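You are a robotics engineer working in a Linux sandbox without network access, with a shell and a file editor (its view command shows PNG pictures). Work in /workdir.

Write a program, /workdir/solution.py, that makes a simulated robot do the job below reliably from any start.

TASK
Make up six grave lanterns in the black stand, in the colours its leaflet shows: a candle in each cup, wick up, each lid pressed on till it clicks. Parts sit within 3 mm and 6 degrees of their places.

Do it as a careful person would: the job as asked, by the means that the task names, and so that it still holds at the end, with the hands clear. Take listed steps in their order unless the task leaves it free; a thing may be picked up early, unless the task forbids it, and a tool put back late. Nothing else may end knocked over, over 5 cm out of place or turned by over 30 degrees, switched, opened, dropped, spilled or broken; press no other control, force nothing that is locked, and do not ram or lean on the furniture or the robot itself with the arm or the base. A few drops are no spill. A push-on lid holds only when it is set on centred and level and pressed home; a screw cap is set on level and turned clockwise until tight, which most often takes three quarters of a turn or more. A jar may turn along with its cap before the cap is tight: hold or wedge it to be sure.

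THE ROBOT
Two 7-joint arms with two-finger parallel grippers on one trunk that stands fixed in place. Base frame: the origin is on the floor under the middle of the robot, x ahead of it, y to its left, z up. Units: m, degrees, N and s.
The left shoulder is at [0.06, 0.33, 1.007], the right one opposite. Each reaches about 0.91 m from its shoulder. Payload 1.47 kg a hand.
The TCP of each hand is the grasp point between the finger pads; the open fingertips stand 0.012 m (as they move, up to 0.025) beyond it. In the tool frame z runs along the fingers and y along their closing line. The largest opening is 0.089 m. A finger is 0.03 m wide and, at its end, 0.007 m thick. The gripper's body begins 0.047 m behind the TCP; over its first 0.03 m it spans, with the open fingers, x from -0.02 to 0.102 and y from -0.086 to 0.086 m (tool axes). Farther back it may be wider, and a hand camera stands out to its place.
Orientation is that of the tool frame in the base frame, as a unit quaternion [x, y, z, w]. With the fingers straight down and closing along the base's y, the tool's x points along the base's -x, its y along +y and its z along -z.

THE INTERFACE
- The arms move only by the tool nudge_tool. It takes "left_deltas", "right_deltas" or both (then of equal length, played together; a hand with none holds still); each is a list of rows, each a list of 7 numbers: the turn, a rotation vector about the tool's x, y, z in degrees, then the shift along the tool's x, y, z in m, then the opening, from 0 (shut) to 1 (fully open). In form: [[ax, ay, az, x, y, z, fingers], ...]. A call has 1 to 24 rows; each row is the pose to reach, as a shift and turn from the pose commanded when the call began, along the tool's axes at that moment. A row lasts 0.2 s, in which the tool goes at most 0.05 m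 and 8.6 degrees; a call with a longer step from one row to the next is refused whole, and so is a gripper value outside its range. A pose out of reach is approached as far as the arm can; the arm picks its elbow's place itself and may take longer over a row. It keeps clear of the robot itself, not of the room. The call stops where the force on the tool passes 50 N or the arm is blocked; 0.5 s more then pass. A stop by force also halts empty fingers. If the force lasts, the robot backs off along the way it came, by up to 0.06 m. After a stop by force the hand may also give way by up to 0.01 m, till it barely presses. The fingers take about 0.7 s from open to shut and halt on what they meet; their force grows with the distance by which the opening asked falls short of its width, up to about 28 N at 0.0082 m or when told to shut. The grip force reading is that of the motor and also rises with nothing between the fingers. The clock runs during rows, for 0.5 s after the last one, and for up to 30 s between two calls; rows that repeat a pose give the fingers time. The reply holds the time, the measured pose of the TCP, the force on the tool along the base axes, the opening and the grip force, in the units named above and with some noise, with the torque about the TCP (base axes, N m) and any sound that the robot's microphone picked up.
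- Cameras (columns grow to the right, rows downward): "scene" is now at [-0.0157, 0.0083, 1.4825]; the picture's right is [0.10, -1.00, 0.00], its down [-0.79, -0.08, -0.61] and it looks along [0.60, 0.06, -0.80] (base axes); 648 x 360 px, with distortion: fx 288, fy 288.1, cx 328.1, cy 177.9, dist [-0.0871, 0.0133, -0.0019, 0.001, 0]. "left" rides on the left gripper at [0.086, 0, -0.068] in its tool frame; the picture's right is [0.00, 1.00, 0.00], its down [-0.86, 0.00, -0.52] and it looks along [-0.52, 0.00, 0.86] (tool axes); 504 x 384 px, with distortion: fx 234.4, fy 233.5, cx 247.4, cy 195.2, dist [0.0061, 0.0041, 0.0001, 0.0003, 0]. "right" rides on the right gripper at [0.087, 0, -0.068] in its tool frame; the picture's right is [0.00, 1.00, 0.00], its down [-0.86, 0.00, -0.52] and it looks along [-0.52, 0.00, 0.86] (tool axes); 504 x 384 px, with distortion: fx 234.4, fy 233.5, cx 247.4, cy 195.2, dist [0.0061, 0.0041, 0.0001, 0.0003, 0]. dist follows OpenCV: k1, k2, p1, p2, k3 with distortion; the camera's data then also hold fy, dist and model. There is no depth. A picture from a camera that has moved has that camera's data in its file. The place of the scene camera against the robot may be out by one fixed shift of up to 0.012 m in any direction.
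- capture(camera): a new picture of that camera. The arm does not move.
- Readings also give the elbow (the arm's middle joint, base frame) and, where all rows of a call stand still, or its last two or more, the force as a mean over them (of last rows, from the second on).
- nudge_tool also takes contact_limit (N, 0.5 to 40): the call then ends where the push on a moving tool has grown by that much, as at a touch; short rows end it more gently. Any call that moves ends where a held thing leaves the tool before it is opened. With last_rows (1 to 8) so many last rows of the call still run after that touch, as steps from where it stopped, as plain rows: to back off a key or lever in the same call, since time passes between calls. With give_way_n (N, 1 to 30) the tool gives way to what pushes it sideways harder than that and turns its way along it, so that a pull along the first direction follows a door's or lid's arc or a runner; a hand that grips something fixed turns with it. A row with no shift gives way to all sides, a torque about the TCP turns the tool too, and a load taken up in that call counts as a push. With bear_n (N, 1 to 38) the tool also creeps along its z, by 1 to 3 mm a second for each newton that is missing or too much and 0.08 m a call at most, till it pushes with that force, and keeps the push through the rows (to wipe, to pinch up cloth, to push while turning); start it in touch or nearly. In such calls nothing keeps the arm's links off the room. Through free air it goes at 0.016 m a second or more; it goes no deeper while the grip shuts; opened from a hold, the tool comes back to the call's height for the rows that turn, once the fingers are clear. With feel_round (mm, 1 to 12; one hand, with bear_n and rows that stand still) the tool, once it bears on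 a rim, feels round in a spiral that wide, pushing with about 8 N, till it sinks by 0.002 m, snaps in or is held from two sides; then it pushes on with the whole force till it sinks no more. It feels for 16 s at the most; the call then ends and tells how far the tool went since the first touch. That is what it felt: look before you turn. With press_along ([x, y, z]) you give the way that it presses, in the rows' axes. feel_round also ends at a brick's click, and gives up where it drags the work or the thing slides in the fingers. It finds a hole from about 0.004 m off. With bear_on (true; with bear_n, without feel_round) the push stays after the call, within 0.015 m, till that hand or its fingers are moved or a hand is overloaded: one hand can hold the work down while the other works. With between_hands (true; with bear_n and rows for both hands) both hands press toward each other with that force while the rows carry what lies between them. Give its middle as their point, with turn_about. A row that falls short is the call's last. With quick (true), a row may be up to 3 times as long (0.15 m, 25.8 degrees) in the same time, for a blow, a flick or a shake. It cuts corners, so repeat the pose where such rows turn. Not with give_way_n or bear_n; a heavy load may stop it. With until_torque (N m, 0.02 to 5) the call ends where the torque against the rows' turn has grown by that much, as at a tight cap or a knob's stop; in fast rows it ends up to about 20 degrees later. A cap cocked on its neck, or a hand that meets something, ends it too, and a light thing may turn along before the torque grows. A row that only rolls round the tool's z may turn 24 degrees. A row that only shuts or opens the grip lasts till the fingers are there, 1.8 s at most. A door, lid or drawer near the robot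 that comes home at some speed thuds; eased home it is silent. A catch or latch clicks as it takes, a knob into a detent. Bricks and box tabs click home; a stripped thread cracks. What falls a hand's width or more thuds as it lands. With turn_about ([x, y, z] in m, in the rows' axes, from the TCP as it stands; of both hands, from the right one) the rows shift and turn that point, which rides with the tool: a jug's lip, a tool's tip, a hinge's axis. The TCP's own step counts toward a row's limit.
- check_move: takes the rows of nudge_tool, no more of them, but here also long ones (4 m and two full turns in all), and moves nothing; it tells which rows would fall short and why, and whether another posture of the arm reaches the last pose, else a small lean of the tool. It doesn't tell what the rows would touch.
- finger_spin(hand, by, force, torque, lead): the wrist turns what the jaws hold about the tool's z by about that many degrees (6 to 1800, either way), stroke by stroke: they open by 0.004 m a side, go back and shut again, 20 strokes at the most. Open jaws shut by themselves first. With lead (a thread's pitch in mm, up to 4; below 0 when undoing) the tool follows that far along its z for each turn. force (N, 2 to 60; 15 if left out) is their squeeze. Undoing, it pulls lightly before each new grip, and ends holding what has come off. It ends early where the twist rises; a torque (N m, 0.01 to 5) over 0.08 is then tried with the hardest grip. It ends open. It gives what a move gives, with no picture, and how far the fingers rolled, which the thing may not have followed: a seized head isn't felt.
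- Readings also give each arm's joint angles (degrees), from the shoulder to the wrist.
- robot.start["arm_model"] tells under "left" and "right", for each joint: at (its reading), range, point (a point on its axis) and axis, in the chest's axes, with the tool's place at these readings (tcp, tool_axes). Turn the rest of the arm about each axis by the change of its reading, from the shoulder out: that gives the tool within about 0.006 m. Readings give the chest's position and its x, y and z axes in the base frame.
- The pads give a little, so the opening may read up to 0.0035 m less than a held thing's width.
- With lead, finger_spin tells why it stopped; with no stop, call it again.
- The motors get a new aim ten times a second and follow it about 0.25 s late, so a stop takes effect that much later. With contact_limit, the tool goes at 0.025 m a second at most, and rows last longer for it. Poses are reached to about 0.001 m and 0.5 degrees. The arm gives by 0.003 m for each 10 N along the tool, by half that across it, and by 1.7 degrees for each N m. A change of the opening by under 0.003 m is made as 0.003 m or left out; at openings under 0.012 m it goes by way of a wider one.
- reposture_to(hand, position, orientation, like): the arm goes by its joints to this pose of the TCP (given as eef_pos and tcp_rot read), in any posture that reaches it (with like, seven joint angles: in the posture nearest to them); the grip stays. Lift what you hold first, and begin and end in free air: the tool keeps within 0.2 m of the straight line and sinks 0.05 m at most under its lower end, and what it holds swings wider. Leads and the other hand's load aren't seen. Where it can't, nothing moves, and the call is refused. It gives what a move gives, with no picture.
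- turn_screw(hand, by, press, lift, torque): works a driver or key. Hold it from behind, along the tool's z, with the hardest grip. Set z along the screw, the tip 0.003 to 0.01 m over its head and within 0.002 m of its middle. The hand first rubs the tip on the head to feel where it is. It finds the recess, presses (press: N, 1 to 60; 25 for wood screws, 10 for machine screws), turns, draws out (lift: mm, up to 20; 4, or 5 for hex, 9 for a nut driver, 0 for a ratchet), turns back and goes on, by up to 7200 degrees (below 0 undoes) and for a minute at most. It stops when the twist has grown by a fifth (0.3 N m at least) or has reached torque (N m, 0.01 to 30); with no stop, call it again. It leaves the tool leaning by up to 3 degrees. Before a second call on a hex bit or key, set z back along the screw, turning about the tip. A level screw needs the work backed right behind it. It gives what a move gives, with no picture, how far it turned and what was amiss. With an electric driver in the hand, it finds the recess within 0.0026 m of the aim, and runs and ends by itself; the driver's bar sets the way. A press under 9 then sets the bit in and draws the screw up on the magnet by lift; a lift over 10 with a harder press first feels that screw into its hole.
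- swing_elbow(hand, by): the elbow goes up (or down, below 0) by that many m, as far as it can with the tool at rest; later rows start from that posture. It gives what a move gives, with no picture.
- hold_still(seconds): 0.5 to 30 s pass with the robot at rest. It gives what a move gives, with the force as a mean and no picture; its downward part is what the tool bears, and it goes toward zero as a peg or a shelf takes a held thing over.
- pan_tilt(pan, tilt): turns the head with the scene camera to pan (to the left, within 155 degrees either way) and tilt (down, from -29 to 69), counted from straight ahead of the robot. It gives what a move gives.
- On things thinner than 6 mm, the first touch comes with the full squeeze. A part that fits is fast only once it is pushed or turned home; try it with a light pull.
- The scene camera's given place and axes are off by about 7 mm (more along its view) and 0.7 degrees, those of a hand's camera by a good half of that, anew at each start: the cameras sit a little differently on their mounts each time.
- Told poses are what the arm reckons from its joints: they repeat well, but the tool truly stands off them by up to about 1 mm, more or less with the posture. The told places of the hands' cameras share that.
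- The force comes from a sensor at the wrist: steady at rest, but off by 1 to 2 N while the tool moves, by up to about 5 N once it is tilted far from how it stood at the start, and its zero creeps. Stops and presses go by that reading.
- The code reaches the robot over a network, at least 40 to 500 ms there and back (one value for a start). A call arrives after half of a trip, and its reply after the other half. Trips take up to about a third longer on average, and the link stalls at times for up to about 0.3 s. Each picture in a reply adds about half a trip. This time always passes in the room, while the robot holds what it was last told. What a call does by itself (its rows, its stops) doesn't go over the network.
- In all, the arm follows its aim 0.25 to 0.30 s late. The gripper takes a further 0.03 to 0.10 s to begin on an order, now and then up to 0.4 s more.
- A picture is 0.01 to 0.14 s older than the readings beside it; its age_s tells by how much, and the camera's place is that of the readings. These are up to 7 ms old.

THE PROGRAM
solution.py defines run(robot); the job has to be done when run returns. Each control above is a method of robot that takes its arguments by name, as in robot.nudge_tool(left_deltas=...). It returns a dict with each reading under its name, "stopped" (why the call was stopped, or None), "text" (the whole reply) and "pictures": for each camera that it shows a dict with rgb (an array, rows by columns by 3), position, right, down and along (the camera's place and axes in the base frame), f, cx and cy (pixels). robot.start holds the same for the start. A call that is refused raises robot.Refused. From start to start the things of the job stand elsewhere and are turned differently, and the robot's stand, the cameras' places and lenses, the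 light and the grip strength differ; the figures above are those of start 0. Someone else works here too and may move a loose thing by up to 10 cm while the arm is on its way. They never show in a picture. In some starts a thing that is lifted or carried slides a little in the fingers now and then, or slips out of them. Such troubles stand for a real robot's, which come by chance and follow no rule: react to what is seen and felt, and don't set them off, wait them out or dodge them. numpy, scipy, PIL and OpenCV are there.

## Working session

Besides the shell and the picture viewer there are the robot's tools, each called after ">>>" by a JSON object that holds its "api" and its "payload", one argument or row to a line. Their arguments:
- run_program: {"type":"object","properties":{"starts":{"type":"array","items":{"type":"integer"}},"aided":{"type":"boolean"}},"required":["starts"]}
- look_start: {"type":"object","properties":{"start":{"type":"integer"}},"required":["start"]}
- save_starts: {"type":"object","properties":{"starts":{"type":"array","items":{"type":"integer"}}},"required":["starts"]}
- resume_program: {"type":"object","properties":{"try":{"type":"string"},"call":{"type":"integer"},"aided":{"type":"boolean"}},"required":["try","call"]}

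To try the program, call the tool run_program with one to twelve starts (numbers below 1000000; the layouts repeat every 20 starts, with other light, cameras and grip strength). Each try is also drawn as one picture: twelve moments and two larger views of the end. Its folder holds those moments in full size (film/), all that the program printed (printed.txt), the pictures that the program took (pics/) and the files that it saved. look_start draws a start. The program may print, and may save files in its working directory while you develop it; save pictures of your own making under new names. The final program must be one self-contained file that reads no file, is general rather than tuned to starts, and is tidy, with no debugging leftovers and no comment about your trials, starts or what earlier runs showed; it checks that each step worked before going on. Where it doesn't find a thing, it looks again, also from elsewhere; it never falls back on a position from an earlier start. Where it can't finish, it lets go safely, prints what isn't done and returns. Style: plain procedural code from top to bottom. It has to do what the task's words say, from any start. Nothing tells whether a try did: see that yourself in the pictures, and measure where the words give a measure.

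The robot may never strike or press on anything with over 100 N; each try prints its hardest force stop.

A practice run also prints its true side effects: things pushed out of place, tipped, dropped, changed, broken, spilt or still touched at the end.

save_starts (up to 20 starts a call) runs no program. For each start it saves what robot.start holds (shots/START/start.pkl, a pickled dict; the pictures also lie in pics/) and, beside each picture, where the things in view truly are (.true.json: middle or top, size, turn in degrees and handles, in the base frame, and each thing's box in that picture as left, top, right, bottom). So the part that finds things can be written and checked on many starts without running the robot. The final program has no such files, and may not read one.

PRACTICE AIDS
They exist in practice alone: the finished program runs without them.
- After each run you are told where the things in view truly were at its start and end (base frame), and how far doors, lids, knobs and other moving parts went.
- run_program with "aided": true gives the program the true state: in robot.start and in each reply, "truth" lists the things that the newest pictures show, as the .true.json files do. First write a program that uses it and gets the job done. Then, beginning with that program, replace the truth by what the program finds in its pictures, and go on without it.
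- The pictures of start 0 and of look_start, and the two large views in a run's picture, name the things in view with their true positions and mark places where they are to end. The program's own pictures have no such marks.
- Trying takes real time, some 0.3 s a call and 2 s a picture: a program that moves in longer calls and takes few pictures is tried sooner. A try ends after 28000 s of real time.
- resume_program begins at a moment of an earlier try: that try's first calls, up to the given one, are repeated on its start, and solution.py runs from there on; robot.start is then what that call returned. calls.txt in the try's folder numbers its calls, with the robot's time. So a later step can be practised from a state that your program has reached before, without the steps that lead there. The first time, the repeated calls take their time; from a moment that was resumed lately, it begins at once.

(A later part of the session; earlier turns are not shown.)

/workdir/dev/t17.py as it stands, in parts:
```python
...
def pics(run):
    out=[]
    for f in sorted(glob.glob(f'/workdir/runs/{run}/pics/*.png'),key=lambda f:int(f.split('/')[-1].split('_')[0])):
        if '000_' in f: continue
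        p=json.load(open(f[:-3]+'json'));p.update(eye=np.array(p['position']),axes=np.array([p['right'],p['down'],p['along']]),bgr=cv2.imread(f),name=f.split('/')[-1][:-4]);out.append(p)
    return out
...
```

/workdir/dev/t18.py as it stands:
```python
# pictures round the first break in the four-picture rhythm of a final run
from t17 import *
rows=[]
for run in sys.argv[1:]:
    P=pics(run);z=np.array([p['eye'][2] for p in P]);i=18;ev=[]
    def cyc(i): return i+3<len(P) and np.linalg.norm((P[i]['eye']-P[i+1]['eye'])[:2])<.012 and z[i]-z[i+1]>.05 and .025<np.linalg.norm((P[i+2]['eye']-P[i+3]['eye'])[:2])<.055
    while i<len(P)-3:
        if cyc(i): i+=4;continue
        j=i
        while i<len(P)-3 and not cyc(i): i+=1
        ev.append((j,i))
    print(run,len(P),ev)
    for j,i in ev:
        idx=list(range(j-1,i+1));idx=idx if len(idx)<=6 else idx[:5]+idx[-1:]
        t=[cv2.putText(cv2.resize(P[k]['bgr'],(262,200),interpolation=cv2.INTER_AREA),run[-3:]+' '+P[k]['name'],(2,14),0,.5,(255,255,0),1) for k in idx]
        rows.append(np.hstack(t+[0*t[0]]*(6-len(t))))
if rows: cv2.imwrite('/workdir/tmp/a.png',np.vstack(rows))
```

View /workdir/tmp/a.png

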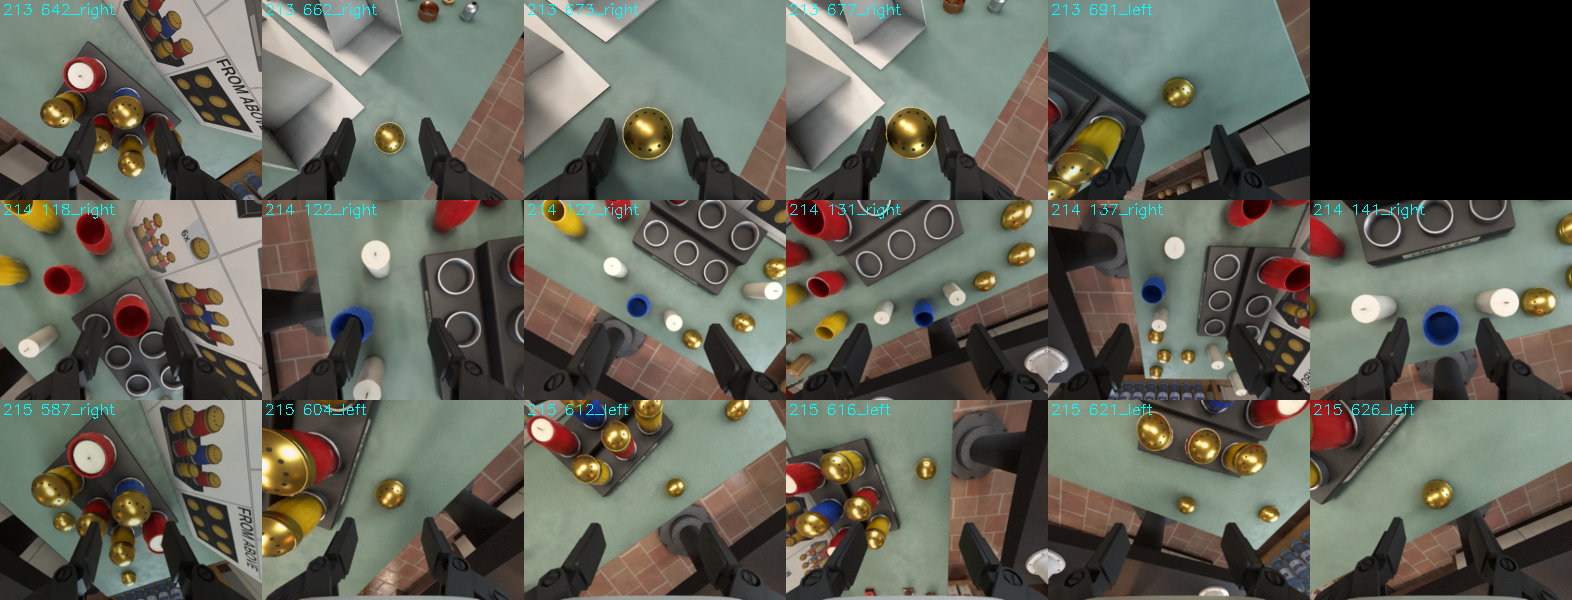

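>>> {"api": "run_program", "payload": {
  "starts": [220,221,222,223,224,225,226,227,228,229]
}}

```text
start 220: the program ran to its end; ended at 982 s after 676 calls; force stops 0; side effects: none; picture: runs/037_start220/film.png
truly, at the start (base frame, m): lantern stand middle [0.569, 0.067, 0.76], turned -81.0 degrees; red lantern cup middle [0.352, 0.388, 0.766], turned -88.0 degrees; wax candle middle [0.765, 0.357, 0.767], turned 83.0 degrees; blue lantern cup middle [0.614, 0.258, 0.766], turned -8.0 degrees; wax candle middle [0.684, 0.323, 0.767], turned -95.0 degrees; red lantern cup middle [0.392, 0.26, 0.766], turned -159.0 degrees; wax candle middle [0.779, -0.202, 0.767], turned 83.0 degrees; yellow lantern cup middle [0.477, 0.272, 0.766], turned -79.0 degrees; wax candle middle [0.701, -0.176, 0.767], turned 18.0 degrees; red lantern cup middle [0.563, 0.378, 0.766], turned 69.0 degrees; wax candle middle [0.434, 0.101, 0.767], turned 1.0 degrees; yellow lantern cup middle [0.748, 0.454, 0.766], turned 164.0 degrees; wax candle middle [0.448, 0.011, 0.767], turned -170.0 degrees; lantern lid middle [0.421, -0.13, 0.745], turned 6.0 degrees; lantern lid middle [0.487, -0.201, 0.745], turned 8.0 degrees; lantern lid middle [0.552, -0.126, 0.745], turned 4.0 degrees
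truly, at the end (base frame, m): lantern stand middle [0.569, 0.067, 0.76], turned -81.0 degrees; red lantern cup middle [0.53, 0.061, 0.788], turned -147.0 degrees; blue lantern cup middle [0.609, 0.074, 0.812], turned -104.0 degrees; red lantern cup middle [0.597, 0.151, 0.812], turned -170.0 degrees; yellow lantern cup middle [0.517, 0.139, 0.788], turned -121.0 degrees; red lantern cup middle [0.621, -0.007, 0.812], turned 13.0 degrees; yellow lantern cup middle [0.542, -0.019, 0.788], turned 146.0 degrees; lantern lid middle [0.53, 0.061, 0.829], turned 29.0 degrees; lantern lid middle [0.621, -0.007, 0.853], turned 39.0 degrees; lantern lid middle [0.597, 0.151, 0.853], turned -2.0 degrees; lantern lid middle [0.609, 0.074, 0.853], turned 41.0 degrees; lantern lid middle [0.542, -0.019, 0.829], turned -114.0 degrees; lantern lid middle [0.517, 0.139, 0.829], turned -146.0 degrees; press spindle middle [0.479, 0.498, 0.78], turned -84.0 degrees; hand wheel middle [0.555, 0.611, 0.745], turned -84.0 degrees; star nut middle [0.483, 0.589, 0.741], turned -84.0 degrees
All six lanterns are made up, and each lid clicked.

start 221: the program ran to its end; ended at 956 s after 616 calls; force stops 0; side effects: none; picture: runs/037_start221/film.png
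truly, at the start (base frame, m): lantern stand middle [0.628, 0.06, 0.763], turned -91.0 degrees; red lantern cup middle [0.5, 0.464, 0.769], turned -5.0 degrees; wax candle middle [0.781, 0.395, 0.77], turned -91.0 degrees; blue lantern cup middle [0.544, 0.249, 0.769], turned 11.0 degrees; wax candle middle [0.795, 0.335, 0.77], turned 103.0 degrees; red lantern cup middle [0.484, 0.16, 0.769], turned 74.0 degrees; wax candle middle [0.7, -0.133, 0.77], turned -120.0 degrees; yellow lantern cup middle [0.706, 0.333, 0.769], turned 1.0 degrees; wax candle middle [0.768, -0.217, 0.77], turned 133.0 degrees; red lantern cup middle [0.64, 0.256, 0.769], turned -108.0 degrees; wax candle middle [0.472, 0.082, 0.77], turned 72.0 degrees; yellow lantern cup middle [0.542, 0.352, 0.769], turned -115.0 degrees; wax candle middle [0.482, 0.004, 0.77], turned 111.0 degrees; lantern lid middle [0.439, -0.075, 0.748], turned 43.0 degrees; lantern lid middle [0.461, -0.184, 0.748], turned -98.0 degrees; lantern lid middle [0.53, -0.116, 0.748], turned -98.0 degrees
truly, at the end (base frame, m): lantern stand middle [0.628, 0.06, 0.763], turned -91.0 degrees; red lantern cup middle [0.588, 0.061, 0.791], turned -28.0 degrees; blue lantern cup middle [0.668, 0.059, 0.815], turned -52.0 degrees; red lantern cup middle [0.666, -0.021, 0.815], turned 72.0 degrees; yellow lantern cup middle [0.589, 0.141, 0.791], turned -19.0 degrees; red lantern cup middle [0.67, 0.138, 0.815], turned -158.0 degrees; yellow lantern cup middle [0.586, -0.019, 0.791], turned -141.0 degrees; lantern lid middle [0.668, 0.059, 0.856], turned 26.0 degrees; lantern lid middle [0.67, 0.138, 0.856], turned -103.0 degrees; lantern lid middle [0.589, 0.141, 0.832], turned -71.0 degrees; lantern lid middle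 [0.588, 0.061, 0.832], turned -81.0 degrees; lantern lid middle [0.666, -0.021, 0.856], turned -71.0 degrees; lantern lid middle [0.586, -0.019, 0.832], turned 81.0 degrees; pressing block middle [0.512, 0.565, 0.765], turned -94.0 degrees; press spindle middle [0.599, 0.518, 0.783], turned -94.0 degrees; pressing plate middle [0.533, 0.668, 0.756], turned -94.0 degrees
All six lanterns are made up, and each lid clicked.

start 222: the program ran to its end; ended at 927 s after 623 calls; force stops 0; side effects: none; picture: runs/037_start222/film.png
truly, at the start (base frame, m): lantern stand middle [0.633, 0.089, 0.772], turned -94.0 degrees; red lantern cup middle [0.483, 0.357, 0.778], turned -118.0 degrees; wax candle middle [0.608, 0.358, 0.779], turned -96.0 degrees; blue lantern cup middle [0.564, 0.271, 0.778], turned -86.0 degrees; wax candle middle [0.893, 0.375, 0.779], turned 159.0 degrees; red lantern cup middle [0.483, 0.209, 0.778], turned -102.0 degrees; wax candle middle [0.71, -0.091, 0.779], turned 164.0 degrees; yellow lantern cup middle [0.802, 0.318, 0.778], turned 179.0 degrees; wax candle middle [0.641, -0.141, 0.779], turned -136.0 degrees; red lantern cup middle [0.639, 0.44, 0.778], turned -22.0 degrees; wax candle middle [0.49, 0.278, 0.779], turned -81.0 degrees; yellow lantern cup middle [0.658, 0.278, 0.778], turned -56.0 degrees; wax candle middle [0.452, 0.039, 0.779], turned -87.0 degrees; lantern lid middle [0.466, 0.132, 0.757], turned -178.0 degrees; lantern lid middle [0.458, -0.069, 0.757], turned -67.0 degrees; lantern lid middle [0.542, -0.109, 0.757], turned -111.0 degrees
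truly, at the end (base frame, m): lantern stand middle [0.634, 0.089, 0.772], turned -94.0 degrees; red lantern cup middle [0.594, 0.092, 0.8], turned -55.0 degrees; blue lantern cup middle [0.674, 0.086, 0.824], turned -145.0 degrees; red lantern cup middle [0.669, 0.007, 0.824], turned -84.0 degrees; yellow lantern cup middle [0.588, 0.013, 0.8], turned -90.0 degrees; red lantern cup middle [0.679, 0.167, 0.824], turned -76.0 degrees; yellow lantern cup middle [0.599, 0.171, 0.8], turned -58.0 degrees; lantern lid middle [0.669, 0.007, 0.865], turned -159.0 degrees; lantern lid middle [0.674, 0.086, 0.865], turned -93.0 degrees; lantern lid middle [0.599, 0.171, 0.841], turned -66.0 degrees; lantern lid middle [0.588, 0.013, 0.841], turned -76.0 degrees; lantern lid middle [0.679, 0.167, 0.865], turned 113.0 degrees; lantern lid middle [0.594, 0.092, 0.841], turned 27.0 degrees; pressing block middle [0.495, 0.563, 0.774], turned -93.0 degrees; press spindle middle [0.583, 0.518, 0.792], turned -93.0 degrees; pressing plate middle [0.514, 0.667, 0.765], turned -93.0 degrees
All six lanterns are made up, and each lid clicked.

start 223: the program ran to its end; ended at 967 s after 647 calls; force stops 0; side effects: none; picture: runs/037_start223/film.png
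truly, at the start (base frame, m): lantern stand middle [0.581, -0.086, 0.76], turned -96.0 degrees; red lantern cup middle [0.557, 0.276, 0.765], turned -13.0 degrees; wax candle middle [0.717, 0.224, 0.766], turned -13.0 degrees; blue lantern cup middle [0.461, 0.201, 0.765], turned 28.0 degrees; wax candle middle [0.635, 0.258, 0.766], turned -81.0 degrees; red lantern cup middle [0.492, 0.101, 0.765], turned 166.0 degrees; wax candle middle [0.447, -0.175, 0.766], turned 55.0 degrees; yellow lantern cup middle [0.476, 0.285, 0.765], turned -176.0 degrees; wax candle middle [0.642, -0.401, 0.766], turned 103.0 degrees; red lantern cup middle [0.595, 0.181, 0.765], turned 119.0 degrees; wax candle middle [0.665, 0.092, 0.766], turned -22.0 degrees; yellow lantern cup middle [0.84, 0.2, 0.765], turned 68.0 degrees; wax candle middle [0.444, -0.013, 0.766], turned 88.0 degrees; lantern lid middle [0.455, -0.379, 0.744], turned -10.0 degrees; lantern lid middle [0.349, -0.417, 0.744], turned -43.0 degrees; lantern lid middle [0.409, -0.288, 0.744], turned 54.0 degrees
truly, at the end (base frame, m): lantern stand middle [0.581, -0.086, 0.76], turned -96.0 degrees; red lantern cup middle [0.542, -0.082, 0.787], turned -87.0 degrees; blue lantern cup middle [0.621, -0.091, 0.811], turned 29.0 degrees; wax candle middle [0.552, -0.003, 0.792], turned -112.0 degrees; red lantern cup middle [0.63, -0.011, 0.811], turned 156.0 degrees; yellow lantern cup middle [0.551, -0.002, 0.787], turned 151.0 degrees; red lantern cup middle [0.613, -0.17, 0.811], turned 112.0 degrees; yellow lantern cup middle [0.534, -0.162, 0.787], turned 62.0 degrees; lantern lid middle [0.534, -0.162, 0.829], turned 27.0 degrees; lantern lid middle [0.551, -0.002, 0.829], turned -93.0 degrees; lantern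 lid middle [0.621, -0.091, 0.853], turned 58.0 degrees; lantern lid middle [0.63, -0.011, 0.853], turned -68.0 degrees; lantern lid middle [0.613, -0.17, 0.853], turned -162.0 degrees; lantern lid middle [0.542, -0.082, 0.829], turned -65.0 degrees; pressing plate middle [0.513, 0.514, 0.752], turned -96.0 degrees; star nut middle [0.604, 0.52, 0.74], turned -96.0 degrees
All six lanterns are made up, and each lid clicked.

start 224: the program ran to its end; ended at 1196 s after 698 calls; force stops 0; side effects: none; picture: runs/037_start224/film.png
truly, at the start (base frame, m): lantern stand middle [0.608, 0.042, 0.779], turned -93.0 degrees; red lantern cup middle [0.489, 0.428, 0.785], turned -26.0 degrees; wax candle middle [0.578, 0.407, 0.786], turned -54.0 degrees; blue lantern cup middle [0.703, 0.313, 0.785], turned 130.0 degrees; wax candle middle [0.782, 0.333, 0.786], turned -21.0 degrees; red lantern cup middle [0.493, 0.271, 0.785], turned 6.0 degrees; wax candle middle [0.768, -0.281, 0.786], turned 83.0 degrees; yellow lantern cup middle [0.475, 0.058, 0.785], turned -101.0 degrees; wax candle middle [0.693, -0.266, 0.786], turned 4.0 degrees; red lantern cup middle [0.661, 0.217, 0.785], turned -166.0 degrees; wax candle middle [0.567, 0.229, 0.786], turned -124.0 degrees; yellow lantern cup middle [0.482, 0.179, 0.785], turned -149.0 degrees; wax candle middle [0.448, -0.016, 0.786], turned -157.0 degrees; lantern lid middle [0.43, -0.145, 0.764], turned 160.0 degrees; lantern lid middle [0.499, -0.234, 0.764], turned -69.0 degrees; lantern lid middle [0.544, -0.15, 0.764], turned -140.0 degrees
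truly, at the end (base frame, m): lantern stand middle [0.608, 0.042, 0.779], turned -93.0 degrees; red lantern cup middle [0.644, -0.039, 0.831], turned -101.0 degrees; blue lantern cup middle [0.648, 0.04, 0.831], turned 74.0 degrees; red lantern cup middle [0.652, 0.12, 0.831], turned -16.0 degrees; yellow lantern cup middle [0.572, 0.123, 0.807], turned -91.0 degrees; red lantern cup middle [0.569, 0.044, 0.807], turned -135.0 degrees; yellow lantern cup middle [0.564, -0.036, 0.807], turned 163.0 degrees; lantern lid middle [0.652, 0.12, 0.872], turned 152.0 degrees; lantern lid middle [0.644, -0.039, 0.872], turned -25.0 degrees; lantern lid middle [0.572, 0.123, 0.848], turned -137.0 degrees; lantern lid middle [0.648, 0.04, 0.872], turned 9.0 degrees; lantern lid middle [0.564, -0.036, 0.848], turned -101.0 degrees; lantern lid middle [0.569, 0.044, 0.848], turned -65.0 degrees; pressing block middle [0.508, 0.534, 0.781], turned -95.0 degrees; press spindle middle [0.594, 0.487, 0.798], turned -95.0 degrees; pressing plate middle [0.529, 0.638, 0.772], turned -95.0 degrees
All six lanterns are made up, and each lid clicked.

start 225: the program ran to its end; ended at 1007 s after 647 calls; force stops 0; side effects: none; picture: runs/037_start225/film.png
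truly, at the start (base frame, m): lantern stand middle [0.664, -0.02, 0.763], turned -89.0 degrees; red lantern cup middle [0.688, 0.356, 0.769], turned -159.0 degrees; wax candle middle [0.737, 0.244, 0.77], turned -4.0 degrees; blue lantern cup middle [0.472, 0.149, 0.769], turned -88.0 degrees; wax candle middle [0.799, 0.334, 0.77], turned 82.0 degrees; red lantern cup middle [0.468, 0.236, 0.769], turned 148.0 degrees; wax candle middle [0.669, -0.179, 0.77], turned -88.0 degrees; yellow lantern cup middle [0.521, 0.324, 0.769], turned -97.0 degrees; wax candle middle [0.528, -0.025, 0.77], turned 139.0 degrees; red lantern cup middle [0.648, 0.159, 0.769], turned -85.0 degrees; wax candle middle [0.432, 0.36, 0.77], turned 135.0 degrees; yellow lantern cup middle [0.565, 0.221, 0.769], turned -81.0 degrees; wax candle middle [0.545, -0.091, 0.77], turned -98.0 degrees; lantern lid middle [0.477, -0.183, 0.748], turned -104.0 degrees; lantern lid middle [0.597, -0.273, 0.748], turned -75.0 degrees; lantern lid middle [0.567, -0.194, 0.748], turned -91.0 degrees
truly, at the end (base frame, m): lantern stand middle [0.664, -0.02, 0.763], turned -89.0 degrees; red lantern cup middle [0.705, -0.1, 0.815], turned 114.0 degrees; blue lantern cup middle [0.704, -0.02, 0.815], turned -120.0 degrees; red lantern cup middle [0.703, 0.06, 0.815], turned 126.0 degrees; wax candle middle [0.703, 0.061, 0.82], turned -83.0 degrees; yellow lantern cup middle [0.623, 0.059, 0.791], turned -111.0 degrees; red lantern cup middle [0.624, -0.02, 0.791], turned -108.0 degrees; yellow lantern cup middle [0.625, -0.101, 0.791], turned -89.0 degrees; lantern lid middle [0.704, -0.02, 0.856], turned -102.0 degrees; lantern lid middle [0.623, 0.059, 0.832], turned -46.0 degrees; lantern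 lid middle [0.625, -0.101, 0.832], turned -64.0 degrees; lantern lid middle [0.705, -0.1, 0.856], turned 137.0 degrees; lantern lid middle [0.624, -0.02, 0.832], turned -167.0 degrees; lantern lid middle [0.703, 0.06, 0.856], turned -142.0 degrees; pressing plate middle [0.463, 0.577, 0.756], turned -88.0 degrees; star nut middle [0.553, 0.596, 0.743], turned -88.0 degrees
All six lanterns are made up, and each lid clicked.

start 226: the program ran to its end; ended at 931 s after 649 calls; force stops 0; side effects: none; picture: runs/037_start226/film.png
truly, at the start (base frame, m): lantern stand middle [0.634, 0.029, 0.765], turned -101.0 degrees; red lantern cup middle [0.457, 0.282, 0.771], turned 99.0 degrees; wax candle middle [0.806, 0.309, 0.772], turned -65.0 degrees; blue lantern cup middle [0.558, 0.234, 0.771], turned -91.0 degrees; wax candle middle [0.632, 0.307, 0.772], turned -79.0 degrees; red lantern cup middle [0.543, 0.306, 0.771], turned -5.0 degrees; wax candle middle [0.699, -0.183, 0.772], turned -28.0 degrees; yellow lantern cup middle [0.705, 0.377, 0.771], turned 106.0 degrees; wax candle middle [0.642, -0.282, 0.772], turned -120.0 degrees; red lantern cup middle [0.706, 0.234, 0.771], turned -113.0 degrees; wax candle middle [0.454, 0.122, 0.772], turned 10.0 degrees; yellow lantern cup middle [0.493, 0.411, 0.771], turned 47.0 degrees; wax candle middle [0.435, 0.214, 0.772], turned -104.0 degrees; lantern lid middle [0.458, -0.144, 0.75], turned 66.0 degrees; lantern lid middle [0.446, -0.259, 0.75], turned 47.0 degrees; lantern lid middle [0.546, -0.258, 0.75], turned -37.0 degrees
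truly, at the end (base frame, m): lantern stand middle [0.634, 0.029, 0.765], turned -101.0 degrees; red lantern cup middle [0.659, -0.057, 0.817], turned 95.0 degrees; blue lantern cup middle [0.674, 0.021, 0.817], turned -101.0 degrees; red lantern cup middle [0.595, 0.036, 0.793], turned -32.0 degrees; yellow lantern cup middle [0.58, -0.043, 0.793], turned 57.0 degrees; red lantern cup middle [0.689, 0.1, 0.817], turned -122.0 degrees; yellow lantern cup middle [0.609, 0.115, 0.793], turned 55.0 degrees; lantern lid middle [0.595, 0.036, 0.835], turned 97.0 degrees; lantern lid middle [0.674, 0.021, 0.859], turned 38.0 degrees; lantern lid middle [0.659, -0.057, 0.859], turned 19.0 degrees; lantern lid middle [0.58, -0.043, 0.835], turned -161.0 degrees; lantern lid middle [0.689, 0.1, 0.859], turned 6.0 degrees; lantern lid middle [0.609, 0.115, 0.835], turned 175.0 degrees; press spindle middle [0.561, 0.478, 0.785], turned -91.0 degrees; pressing block middle [0.472, 0.52, 0.767], turned -91.0 degrees; pressing plate middle [0.487, 0.625, 0.758], turned -91.0 degrees
All six lanterns are made up, and each lid clicked.

start 227: the program ran to its end; ended at 1175 s after 625 calls; force stops 0; side effects: none; picture: runs/037_start227/film.png
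truly, at the start (base frame, m): lantern stand middle [0.629, 0.034, 0.771], turned -107.0 degrees; red lantern cup middle [0.527, 0.319, 0.777], turned -91.0 degrees; wax candle middle [0.827, 0.297, 0.778], turned 41.0 degrees; blue lantern cup middle [0.563, 0.235, 0.777], turned -97.0 degrees; wax candle middle [0.749, 0.389, 0.778], turned -50.0 degrees; red lantern cup middle [0.594, 0.393, 0.777], turned -146.0 degrees; wax candle middle [0.745, -0.254, 0.778], turned 154.0 degrees; yellow lantern cup middle [0.482, 0.223, 0.777], turned -66.0 degrees; wax candle middle [0.527, -0.174, 0.778], turned 91.0 degrees; red lantern cup middle [0.726, 0.235, 0.777], turned 81.0 degrees; wax candle middle [0.431, 0.111, 0.778], turned 24.0 degrees; yellow lantern cup middle [0.651, 0.273, 0.777], turned -115.0 degrees; wax candle middle [0.474, 0.036, 0.778], turned 5.0 degrees; lantern lid middle [0.46, -0.137, 0.756], turned -108.0 degrees; lantern lid middle [0.397, -0.219, 0.756], turned -89.0 degrees; lantern lid middle [0.449, -0.047, 0.756], turned 127.0 degrees
truly, at the end (base frame, m): lantern stand middle [0.629, 0.034, 0.771], turned -107.0 degrees; red lantern cup middle [0.644, -0.055, 0.823], turned -132.0 degrees; blue lantern cup middle [0.668, 0.022, 0.823], turned -95.0 degrees; red lantern cup middle [0.691, 0.098, 0.823], turned -141.0 degrees; yellow lantern cup middle [0.568, -0.031, 0.799], turned -118.0 degrees; red lantern cup middle [0.592, 0.045, 0.799], turned 1.0 degrees; yellow lantern cup middle [0.614, 0.121, 0.799], turned -131.0 degrees; lantern lid middle [0.691, 0.098, 0.864], turned -18.0 degrees; lantern lid middle [0.644, -0.055, 0.864], turned -88.0 degrees; lantern lid middle [0.614, 0.121, 0.84], turned 151.0 degrees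; lantern lid middle [0.592, 0.045, 0.84], turned 80.0 degrees; lantern lid middle [0.668, 0.022, 0.864], turned -8.0 degrees; lantern lid middle [0.568, -0.031, 0.84], turned -105.0 degrees; pressing block middle [0.514, 0.54, 0.773], turned -97.0 degrees; press spindle middle [0.599, 0.489, 0.791], turned -97.0 degrees; pressing plate middle [0.539, 0.642, 0.764], turned -97.0 degrees
All six lanterns are made up, and each lid clicked.

start 228: the program ran to its end; ended at 1281 s after 750 calls; force stops 0; side effects: none; picture: runs/037_start228/film.png
truly, at the start (base frame, m): lantern stand middle [0.654, 0.017, 0.77], turned -91.0 degrees; red lantern cup middle [0.42, 0.349, 0.776], turned -64.0 degrees; wax candle middle [0.542, 0.231, 0.777], turned 136.0 degrees; blue lantern cup middle [0.504, 0.025, 0.776], turned -18.0 degrees; wax candle middle [0.805, 0.287, 0.777], turned -7.0 degrees; red lantern cup middle [0.518, 0.106, 0.776], turned -88.0 degrees; wax candle middle [0.865, -0.263, 0.777], turned 56.0 degrees; yellow lantern cup middle [0.639, 0.393, 0.776], turned -27.0 degrees; wax candle middle [0.755, -0.264, 0.777], turned -29.0 degrees; red lantern cup middle [0.712, 0.288, 0.776], turned -79.0 degrees; wax candle middle [0.532, 0.356, 0.777], turned -34.0 degrees; yellow lantern cup middle [0.644, 0.209, 0.776], turned -88.0 degrees; wax candle middle [0.481, -0.088, 0.777], turned -150.0 degrees; lantern lid middle [0.463, -0.192, 0.755], turned -117.0 degrees; lantern lid middle [0.452, -0.32, 0.755], turned 173.0 degrees; lantern lid middle [0.548, -0.217, 0.755], turned -163.0 degrees
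truly, at the end (base frame, m): lantern stand middle [0.654, 0.017, 0.77], turned -91.0 degrees; red lantern cup middle [0.696, 0.096, 0.822], turned -83.0 degrees; blue lantern cup middle [0.695, 0.017, 0.822], turned 45.0 degrees; red lantern cup middle [0.615, 0.018, 0.798], turned -90.0 degrees; yellow lantern cup middle [0.614, -0.062, 0.798], turned -48.0 degrees; red lantern cup middle [0.694, -0.063, 0.822], turned -108.0 degrees; yellow lantern cup middle [0.616, 0.097, 0.798], turned -89.0 degrees; lantern lid middle [0.616, 0.097, 0.839], turned -108.0 degrees; lantern lid middle [0.694, -0.063, 0.863], turned -180.0 degrees; lantern lid middle [0.696, 0.096, 0.863], turned 176.0 degrees; lantern lid middle [0.615, 0.018, 0.839], turned 48.0 degrees; lantern lid middle [0.695, 0.017, 0.863], turned -42.0 degrees; lantern lid middle [0.614, -0.062, 0.839], turned -26.0 degrees; pressing plate middle [0.471, 0.59, 0.763], turned -88.0 degrees; press spindle middle [0.552, 0.447, 0.79], turned -88.0 degrees; pressing block middle [0.461, 0.485, 0.772], turned -88.0 degrees
All six lanterns are made up, and each lid clicked.

start 229: the program ran to its end; ended at 944 s after 650 calls; force stops 0; side effects: none; picture: runs/037_start229/film.png
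truly, at the start (base frame, m): lantern stand middle [0.615, 0.087, 0.766], turned -88.0 degrees; red lantern cup middle [0.453, 0.488, 0.772], turned -137.0 degrees; wax candle middle [0.613, 0.247, 0.773], turned 155.0 degrees; blue lantern cup middle [0.55, 0.273, 0.772], turned -88.0 degrees; wax candle middle [0.442, 0.253, 0.773], turned -178.0 degrees; red lantern cup middle [0.456, 0.342, 0.772], turned 48.0 degrees; wax candle middle [0.728, -0.085, 0.773], turned -16.0 degrees; yellow lantern cup middle [0.628, 0.441, 0.772], turned -134.0 degrees; wax candle middle [0.781, -0.188, 0.773], turned -76.0 degrees; red lantern cup middle [0.802, 0.413, 0.772], turned -156.0 degrees; wax candle middle [0.484, 0.107, 0.773], turned -172.0 degrees; yellow lantern cup middle [0.645, 0.355, 0.772], turned -172.0 degrees; wax candle middle [0.43, -0.045, 0.773], turned -80.0 degrees; lantern lid middle [0.481, -0.117, 0.751], turned 95.0 degrees; lantern lid middle [0.456, -0.216, 0.751], turned -67.0 degrees; lantern lid middle [0.56, -0.092, 0.751], turned -79.0 degrees
truly, at the end (base frame, m): lantern stand middle [0.615, 0.087, 0.766], turned -88.0 degrees; red lantern cup middle [0.576, 0.087, 0.794], turned -155.0 degrees; blue lantern cup middle [0.655, 0.088, 0.818], turned -138.0 degrees; red lantern cup middle [0.658, 0.008, 0.818], turned -12.0 degrees; yellow lantern cup middle [0.578, 0.007, 0.794], turned -138.0 degrees; red lantern cup middle [0.653, 0.169, 0.818], turned 148.0 degrees; yellow lantern cup middle [0.574, 0.166, 0.794], turned 159.0 degrees; lantern lid middle [0.655, 0.088, 0.859], turned 69.0 degrees; lantern lid middle [0.658, 0.008, 0.859], turned -61.0 degrees; lantern lid middle [0.653, 0.169, 0.859], turned -73.0 degrees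; lantern lid middle [0.574, 0.166, 0.835], turned -39.0 degrees; lantern lid middle [0.578, 0.007, 0.835], turned -39.0 degrees; lantern lid middle [0.576, 0.087, 0.835], turned -36.0 degrees; press spindle middle [0.547, 0.53, 0.785], turned -88.0 degrees; pressing block middle [0.456, 0.568, 0.768], turned -88.0 degrees; pressing plate middle [0.466, 0.673, 0.759], turned -88.0 degrees
All six lanterns are made up, and each lid clicked.
```

```bash
cd /workdir/dev; rm -f ../tmp/*.png; R=037_start; python t17.py ${R}220 .569 .067 .76 -81 ${R}221 .628 .06 .763 -91 ${R}222 .634 .089 .772 -94 ${R}223 .581 -.086 .76 -96 ${R}224 .608 .042 .779 -93 ${R}225 .664 -.02 .763 -89 ${R}226 .634 .029 .765 -101 ${R}227 .629 .034 .771 -107 ${R}228 .654 .017 .77 -91 ${R}229 .615 .087 .766 -88; mv ../tmp/a.png ../tmp/b.png; python t18.py 037_start22{0,1,2,3,4,5,6,7,8,9}
```

```text
037_start220 104 [(26, 31), (39, 40), (72, 77)]
037_start221 93 []
037_start222 97 [(22, 26)]
037_start223 98 [(70, 75)]
037_start224 105 [(18, 22), (46, 54)]
037_start225 97 [(18, 22)]
037_start226 98 [(86, 87)]
037_start227 94 [(26, 31)]
037_start228 106 [(22, 26), (54, 63)]
037_start229 93 []
```

View /workdir/tmp/b.png

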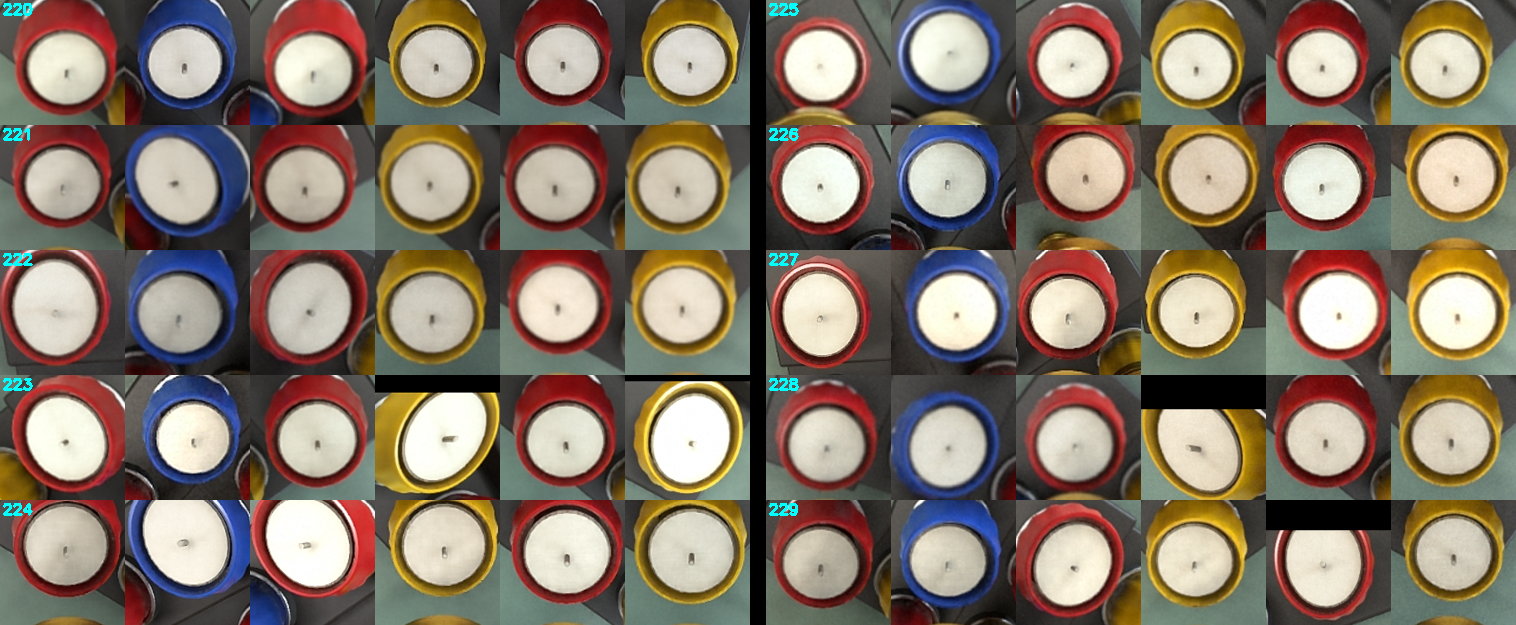

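View /workdir/tmp/a.png

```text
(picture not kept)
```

```bash
cd /workdir/dev; rm -f ../tmp/*.png; python - <<'E'
from t17 import *
rows=[]
for run,i in (('037_start220',35),('037_start223',70),('037_start226',82)):
    P=pics(run);idx=[i,i+1,i+2,i+5,i+6]
    rows.append(np.hstack([cv2.putText(cv2.resize(P[k]['bgr'],(315,240),interpolation=cv2.INTER_AREA),run[-3:]+' '+P[k]['name'],(2,14),0,.5,(255,255,0),1) for k in idx]))
    L=[l.split() for l in open(f'/workdir/runs/{run}/calls.txt')];c=[n for n,l in enumerate(L) if 'capture' in l]
    print(run,[(l[1],l[3][:5]) for l in L[c[i+1]:c[i+2]+1]])
    def tcp(p):
        r,d,a=p['axes'];x=-.86*d-.52*a;z=-.52*d+.86*a;return (p['eye']-.086*x+.085*z).round(3)
    print('  first grip',tcp(P[i+1]),'next grip',tcp(P[i+6]))
cv2.imwrite('/workdir/tmp/a.png',np.vstack(rows))
E
cd /workdir; md5sum solution.py runs/037_start229/solution.py runs/036_start210/solution.py; grep -n -i -E "open\(|pickle|truth|debug|trial|start [0-9]|sleep" solution.py; grep -n "^ *#" solution.py | cut -c1-150
```

```text
037_start220 [('316.2', 'captu'), ('318.4', 'nudge'), ('319.7', 'nudge'), ('321.1', 'nudge'), ('321.2', 'check'), ('323.2', 'nudge'), ('324.3', 'hold_'), ('324.3', 'captu')]
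  first grip [0.478 0.274 0.764] next grip [0.475 0.268 0.763]
037_start223 [('657.6', 'captu'), ('659.1', 'nudge'), ('660.7', 'nudge'), ('661.0', 'check'), ('663.3', 'nudge'), ('664.7', 'nudge'), ('664.9', 'check'), ('667.3', 'nudge'), ('668.5', 'hold_'), ('668.6', 'captu')]
  first grip [ 0.725 -0.407  0.736] next grip [ 0.655 -0.382  0.737]
037_start226 [('788.5', 'captu'), ('790.3', 'nudge'), ('790.4', 'check'), ('792.8', 'nudge'), ('793.9', 'hold_'), ('793.9', 'captu')]
  first grip [ 0.766 -0.263  0.744] next grip [ 0.697 -0.269  0.745]
6aba26525d7752cb76e43cf066f95dea  solution.py
6aba26525d7752cb76e43cf066f95dea  runs/037_start229/solution.py
6aba26525d7752cb76e43cf066f95dea  runs/036_start210/solution.py
16:# The stand, in its own axes: x along the rows, y toward the upper tier, z up from the table.
21:# The parts' outlines as (radius, height) pairs, and the radius of the edge that shows in their tops.
32:# Gripping: width between the pads, how far the jaws are told to go under it, height of the fingertips over
33:# an upright part's foot, and how far from its foot a fallen part is best taken.
39:# Placing: heights over the seat's floor of a part's foot, and of the rim that it goes into or onto.
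43:# The leaflet: its parts by colour, the colour of the cup in each seat, and its steps as (layer, seats).
49:# The grid over the table on which other things are mapped, and how many cells high these are taken to be.
54:# ---------------------------------------------------------------- moving
174:# ---------------------------------------------------------------- room for the hand and reach of the arm
271:# ---------------------------------------------------------------- pictures
402:# ---------------------------------------------------------------- the stand, and the errors of cameras and arms
529:# ---------------------------------------------------------------- finding parts
809:# ---------------------------------------------------------------- mapping what else is on the table
841:# ---------------------------------------------------------------- choosing grips and ways
1076:# ---------------------------------------------------------------- getting about and looking round
1217:# ---------------------------------------------------------------- taking and placing
1503:# ---------------------------------------------------------------- putting right what has gone astray
1578:# ---------------------------------------------------------------- the job
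```

View /workdir/tmp/a.png

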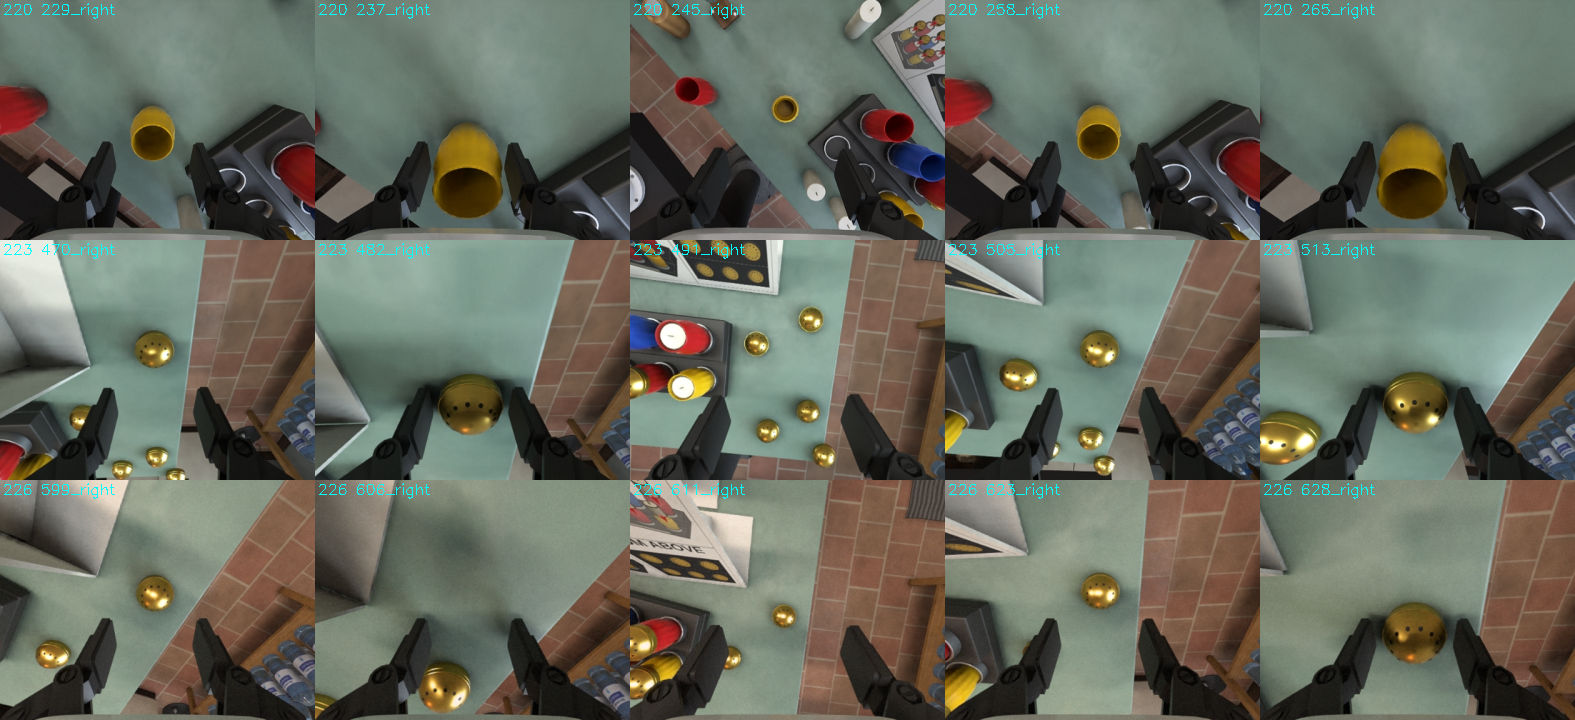

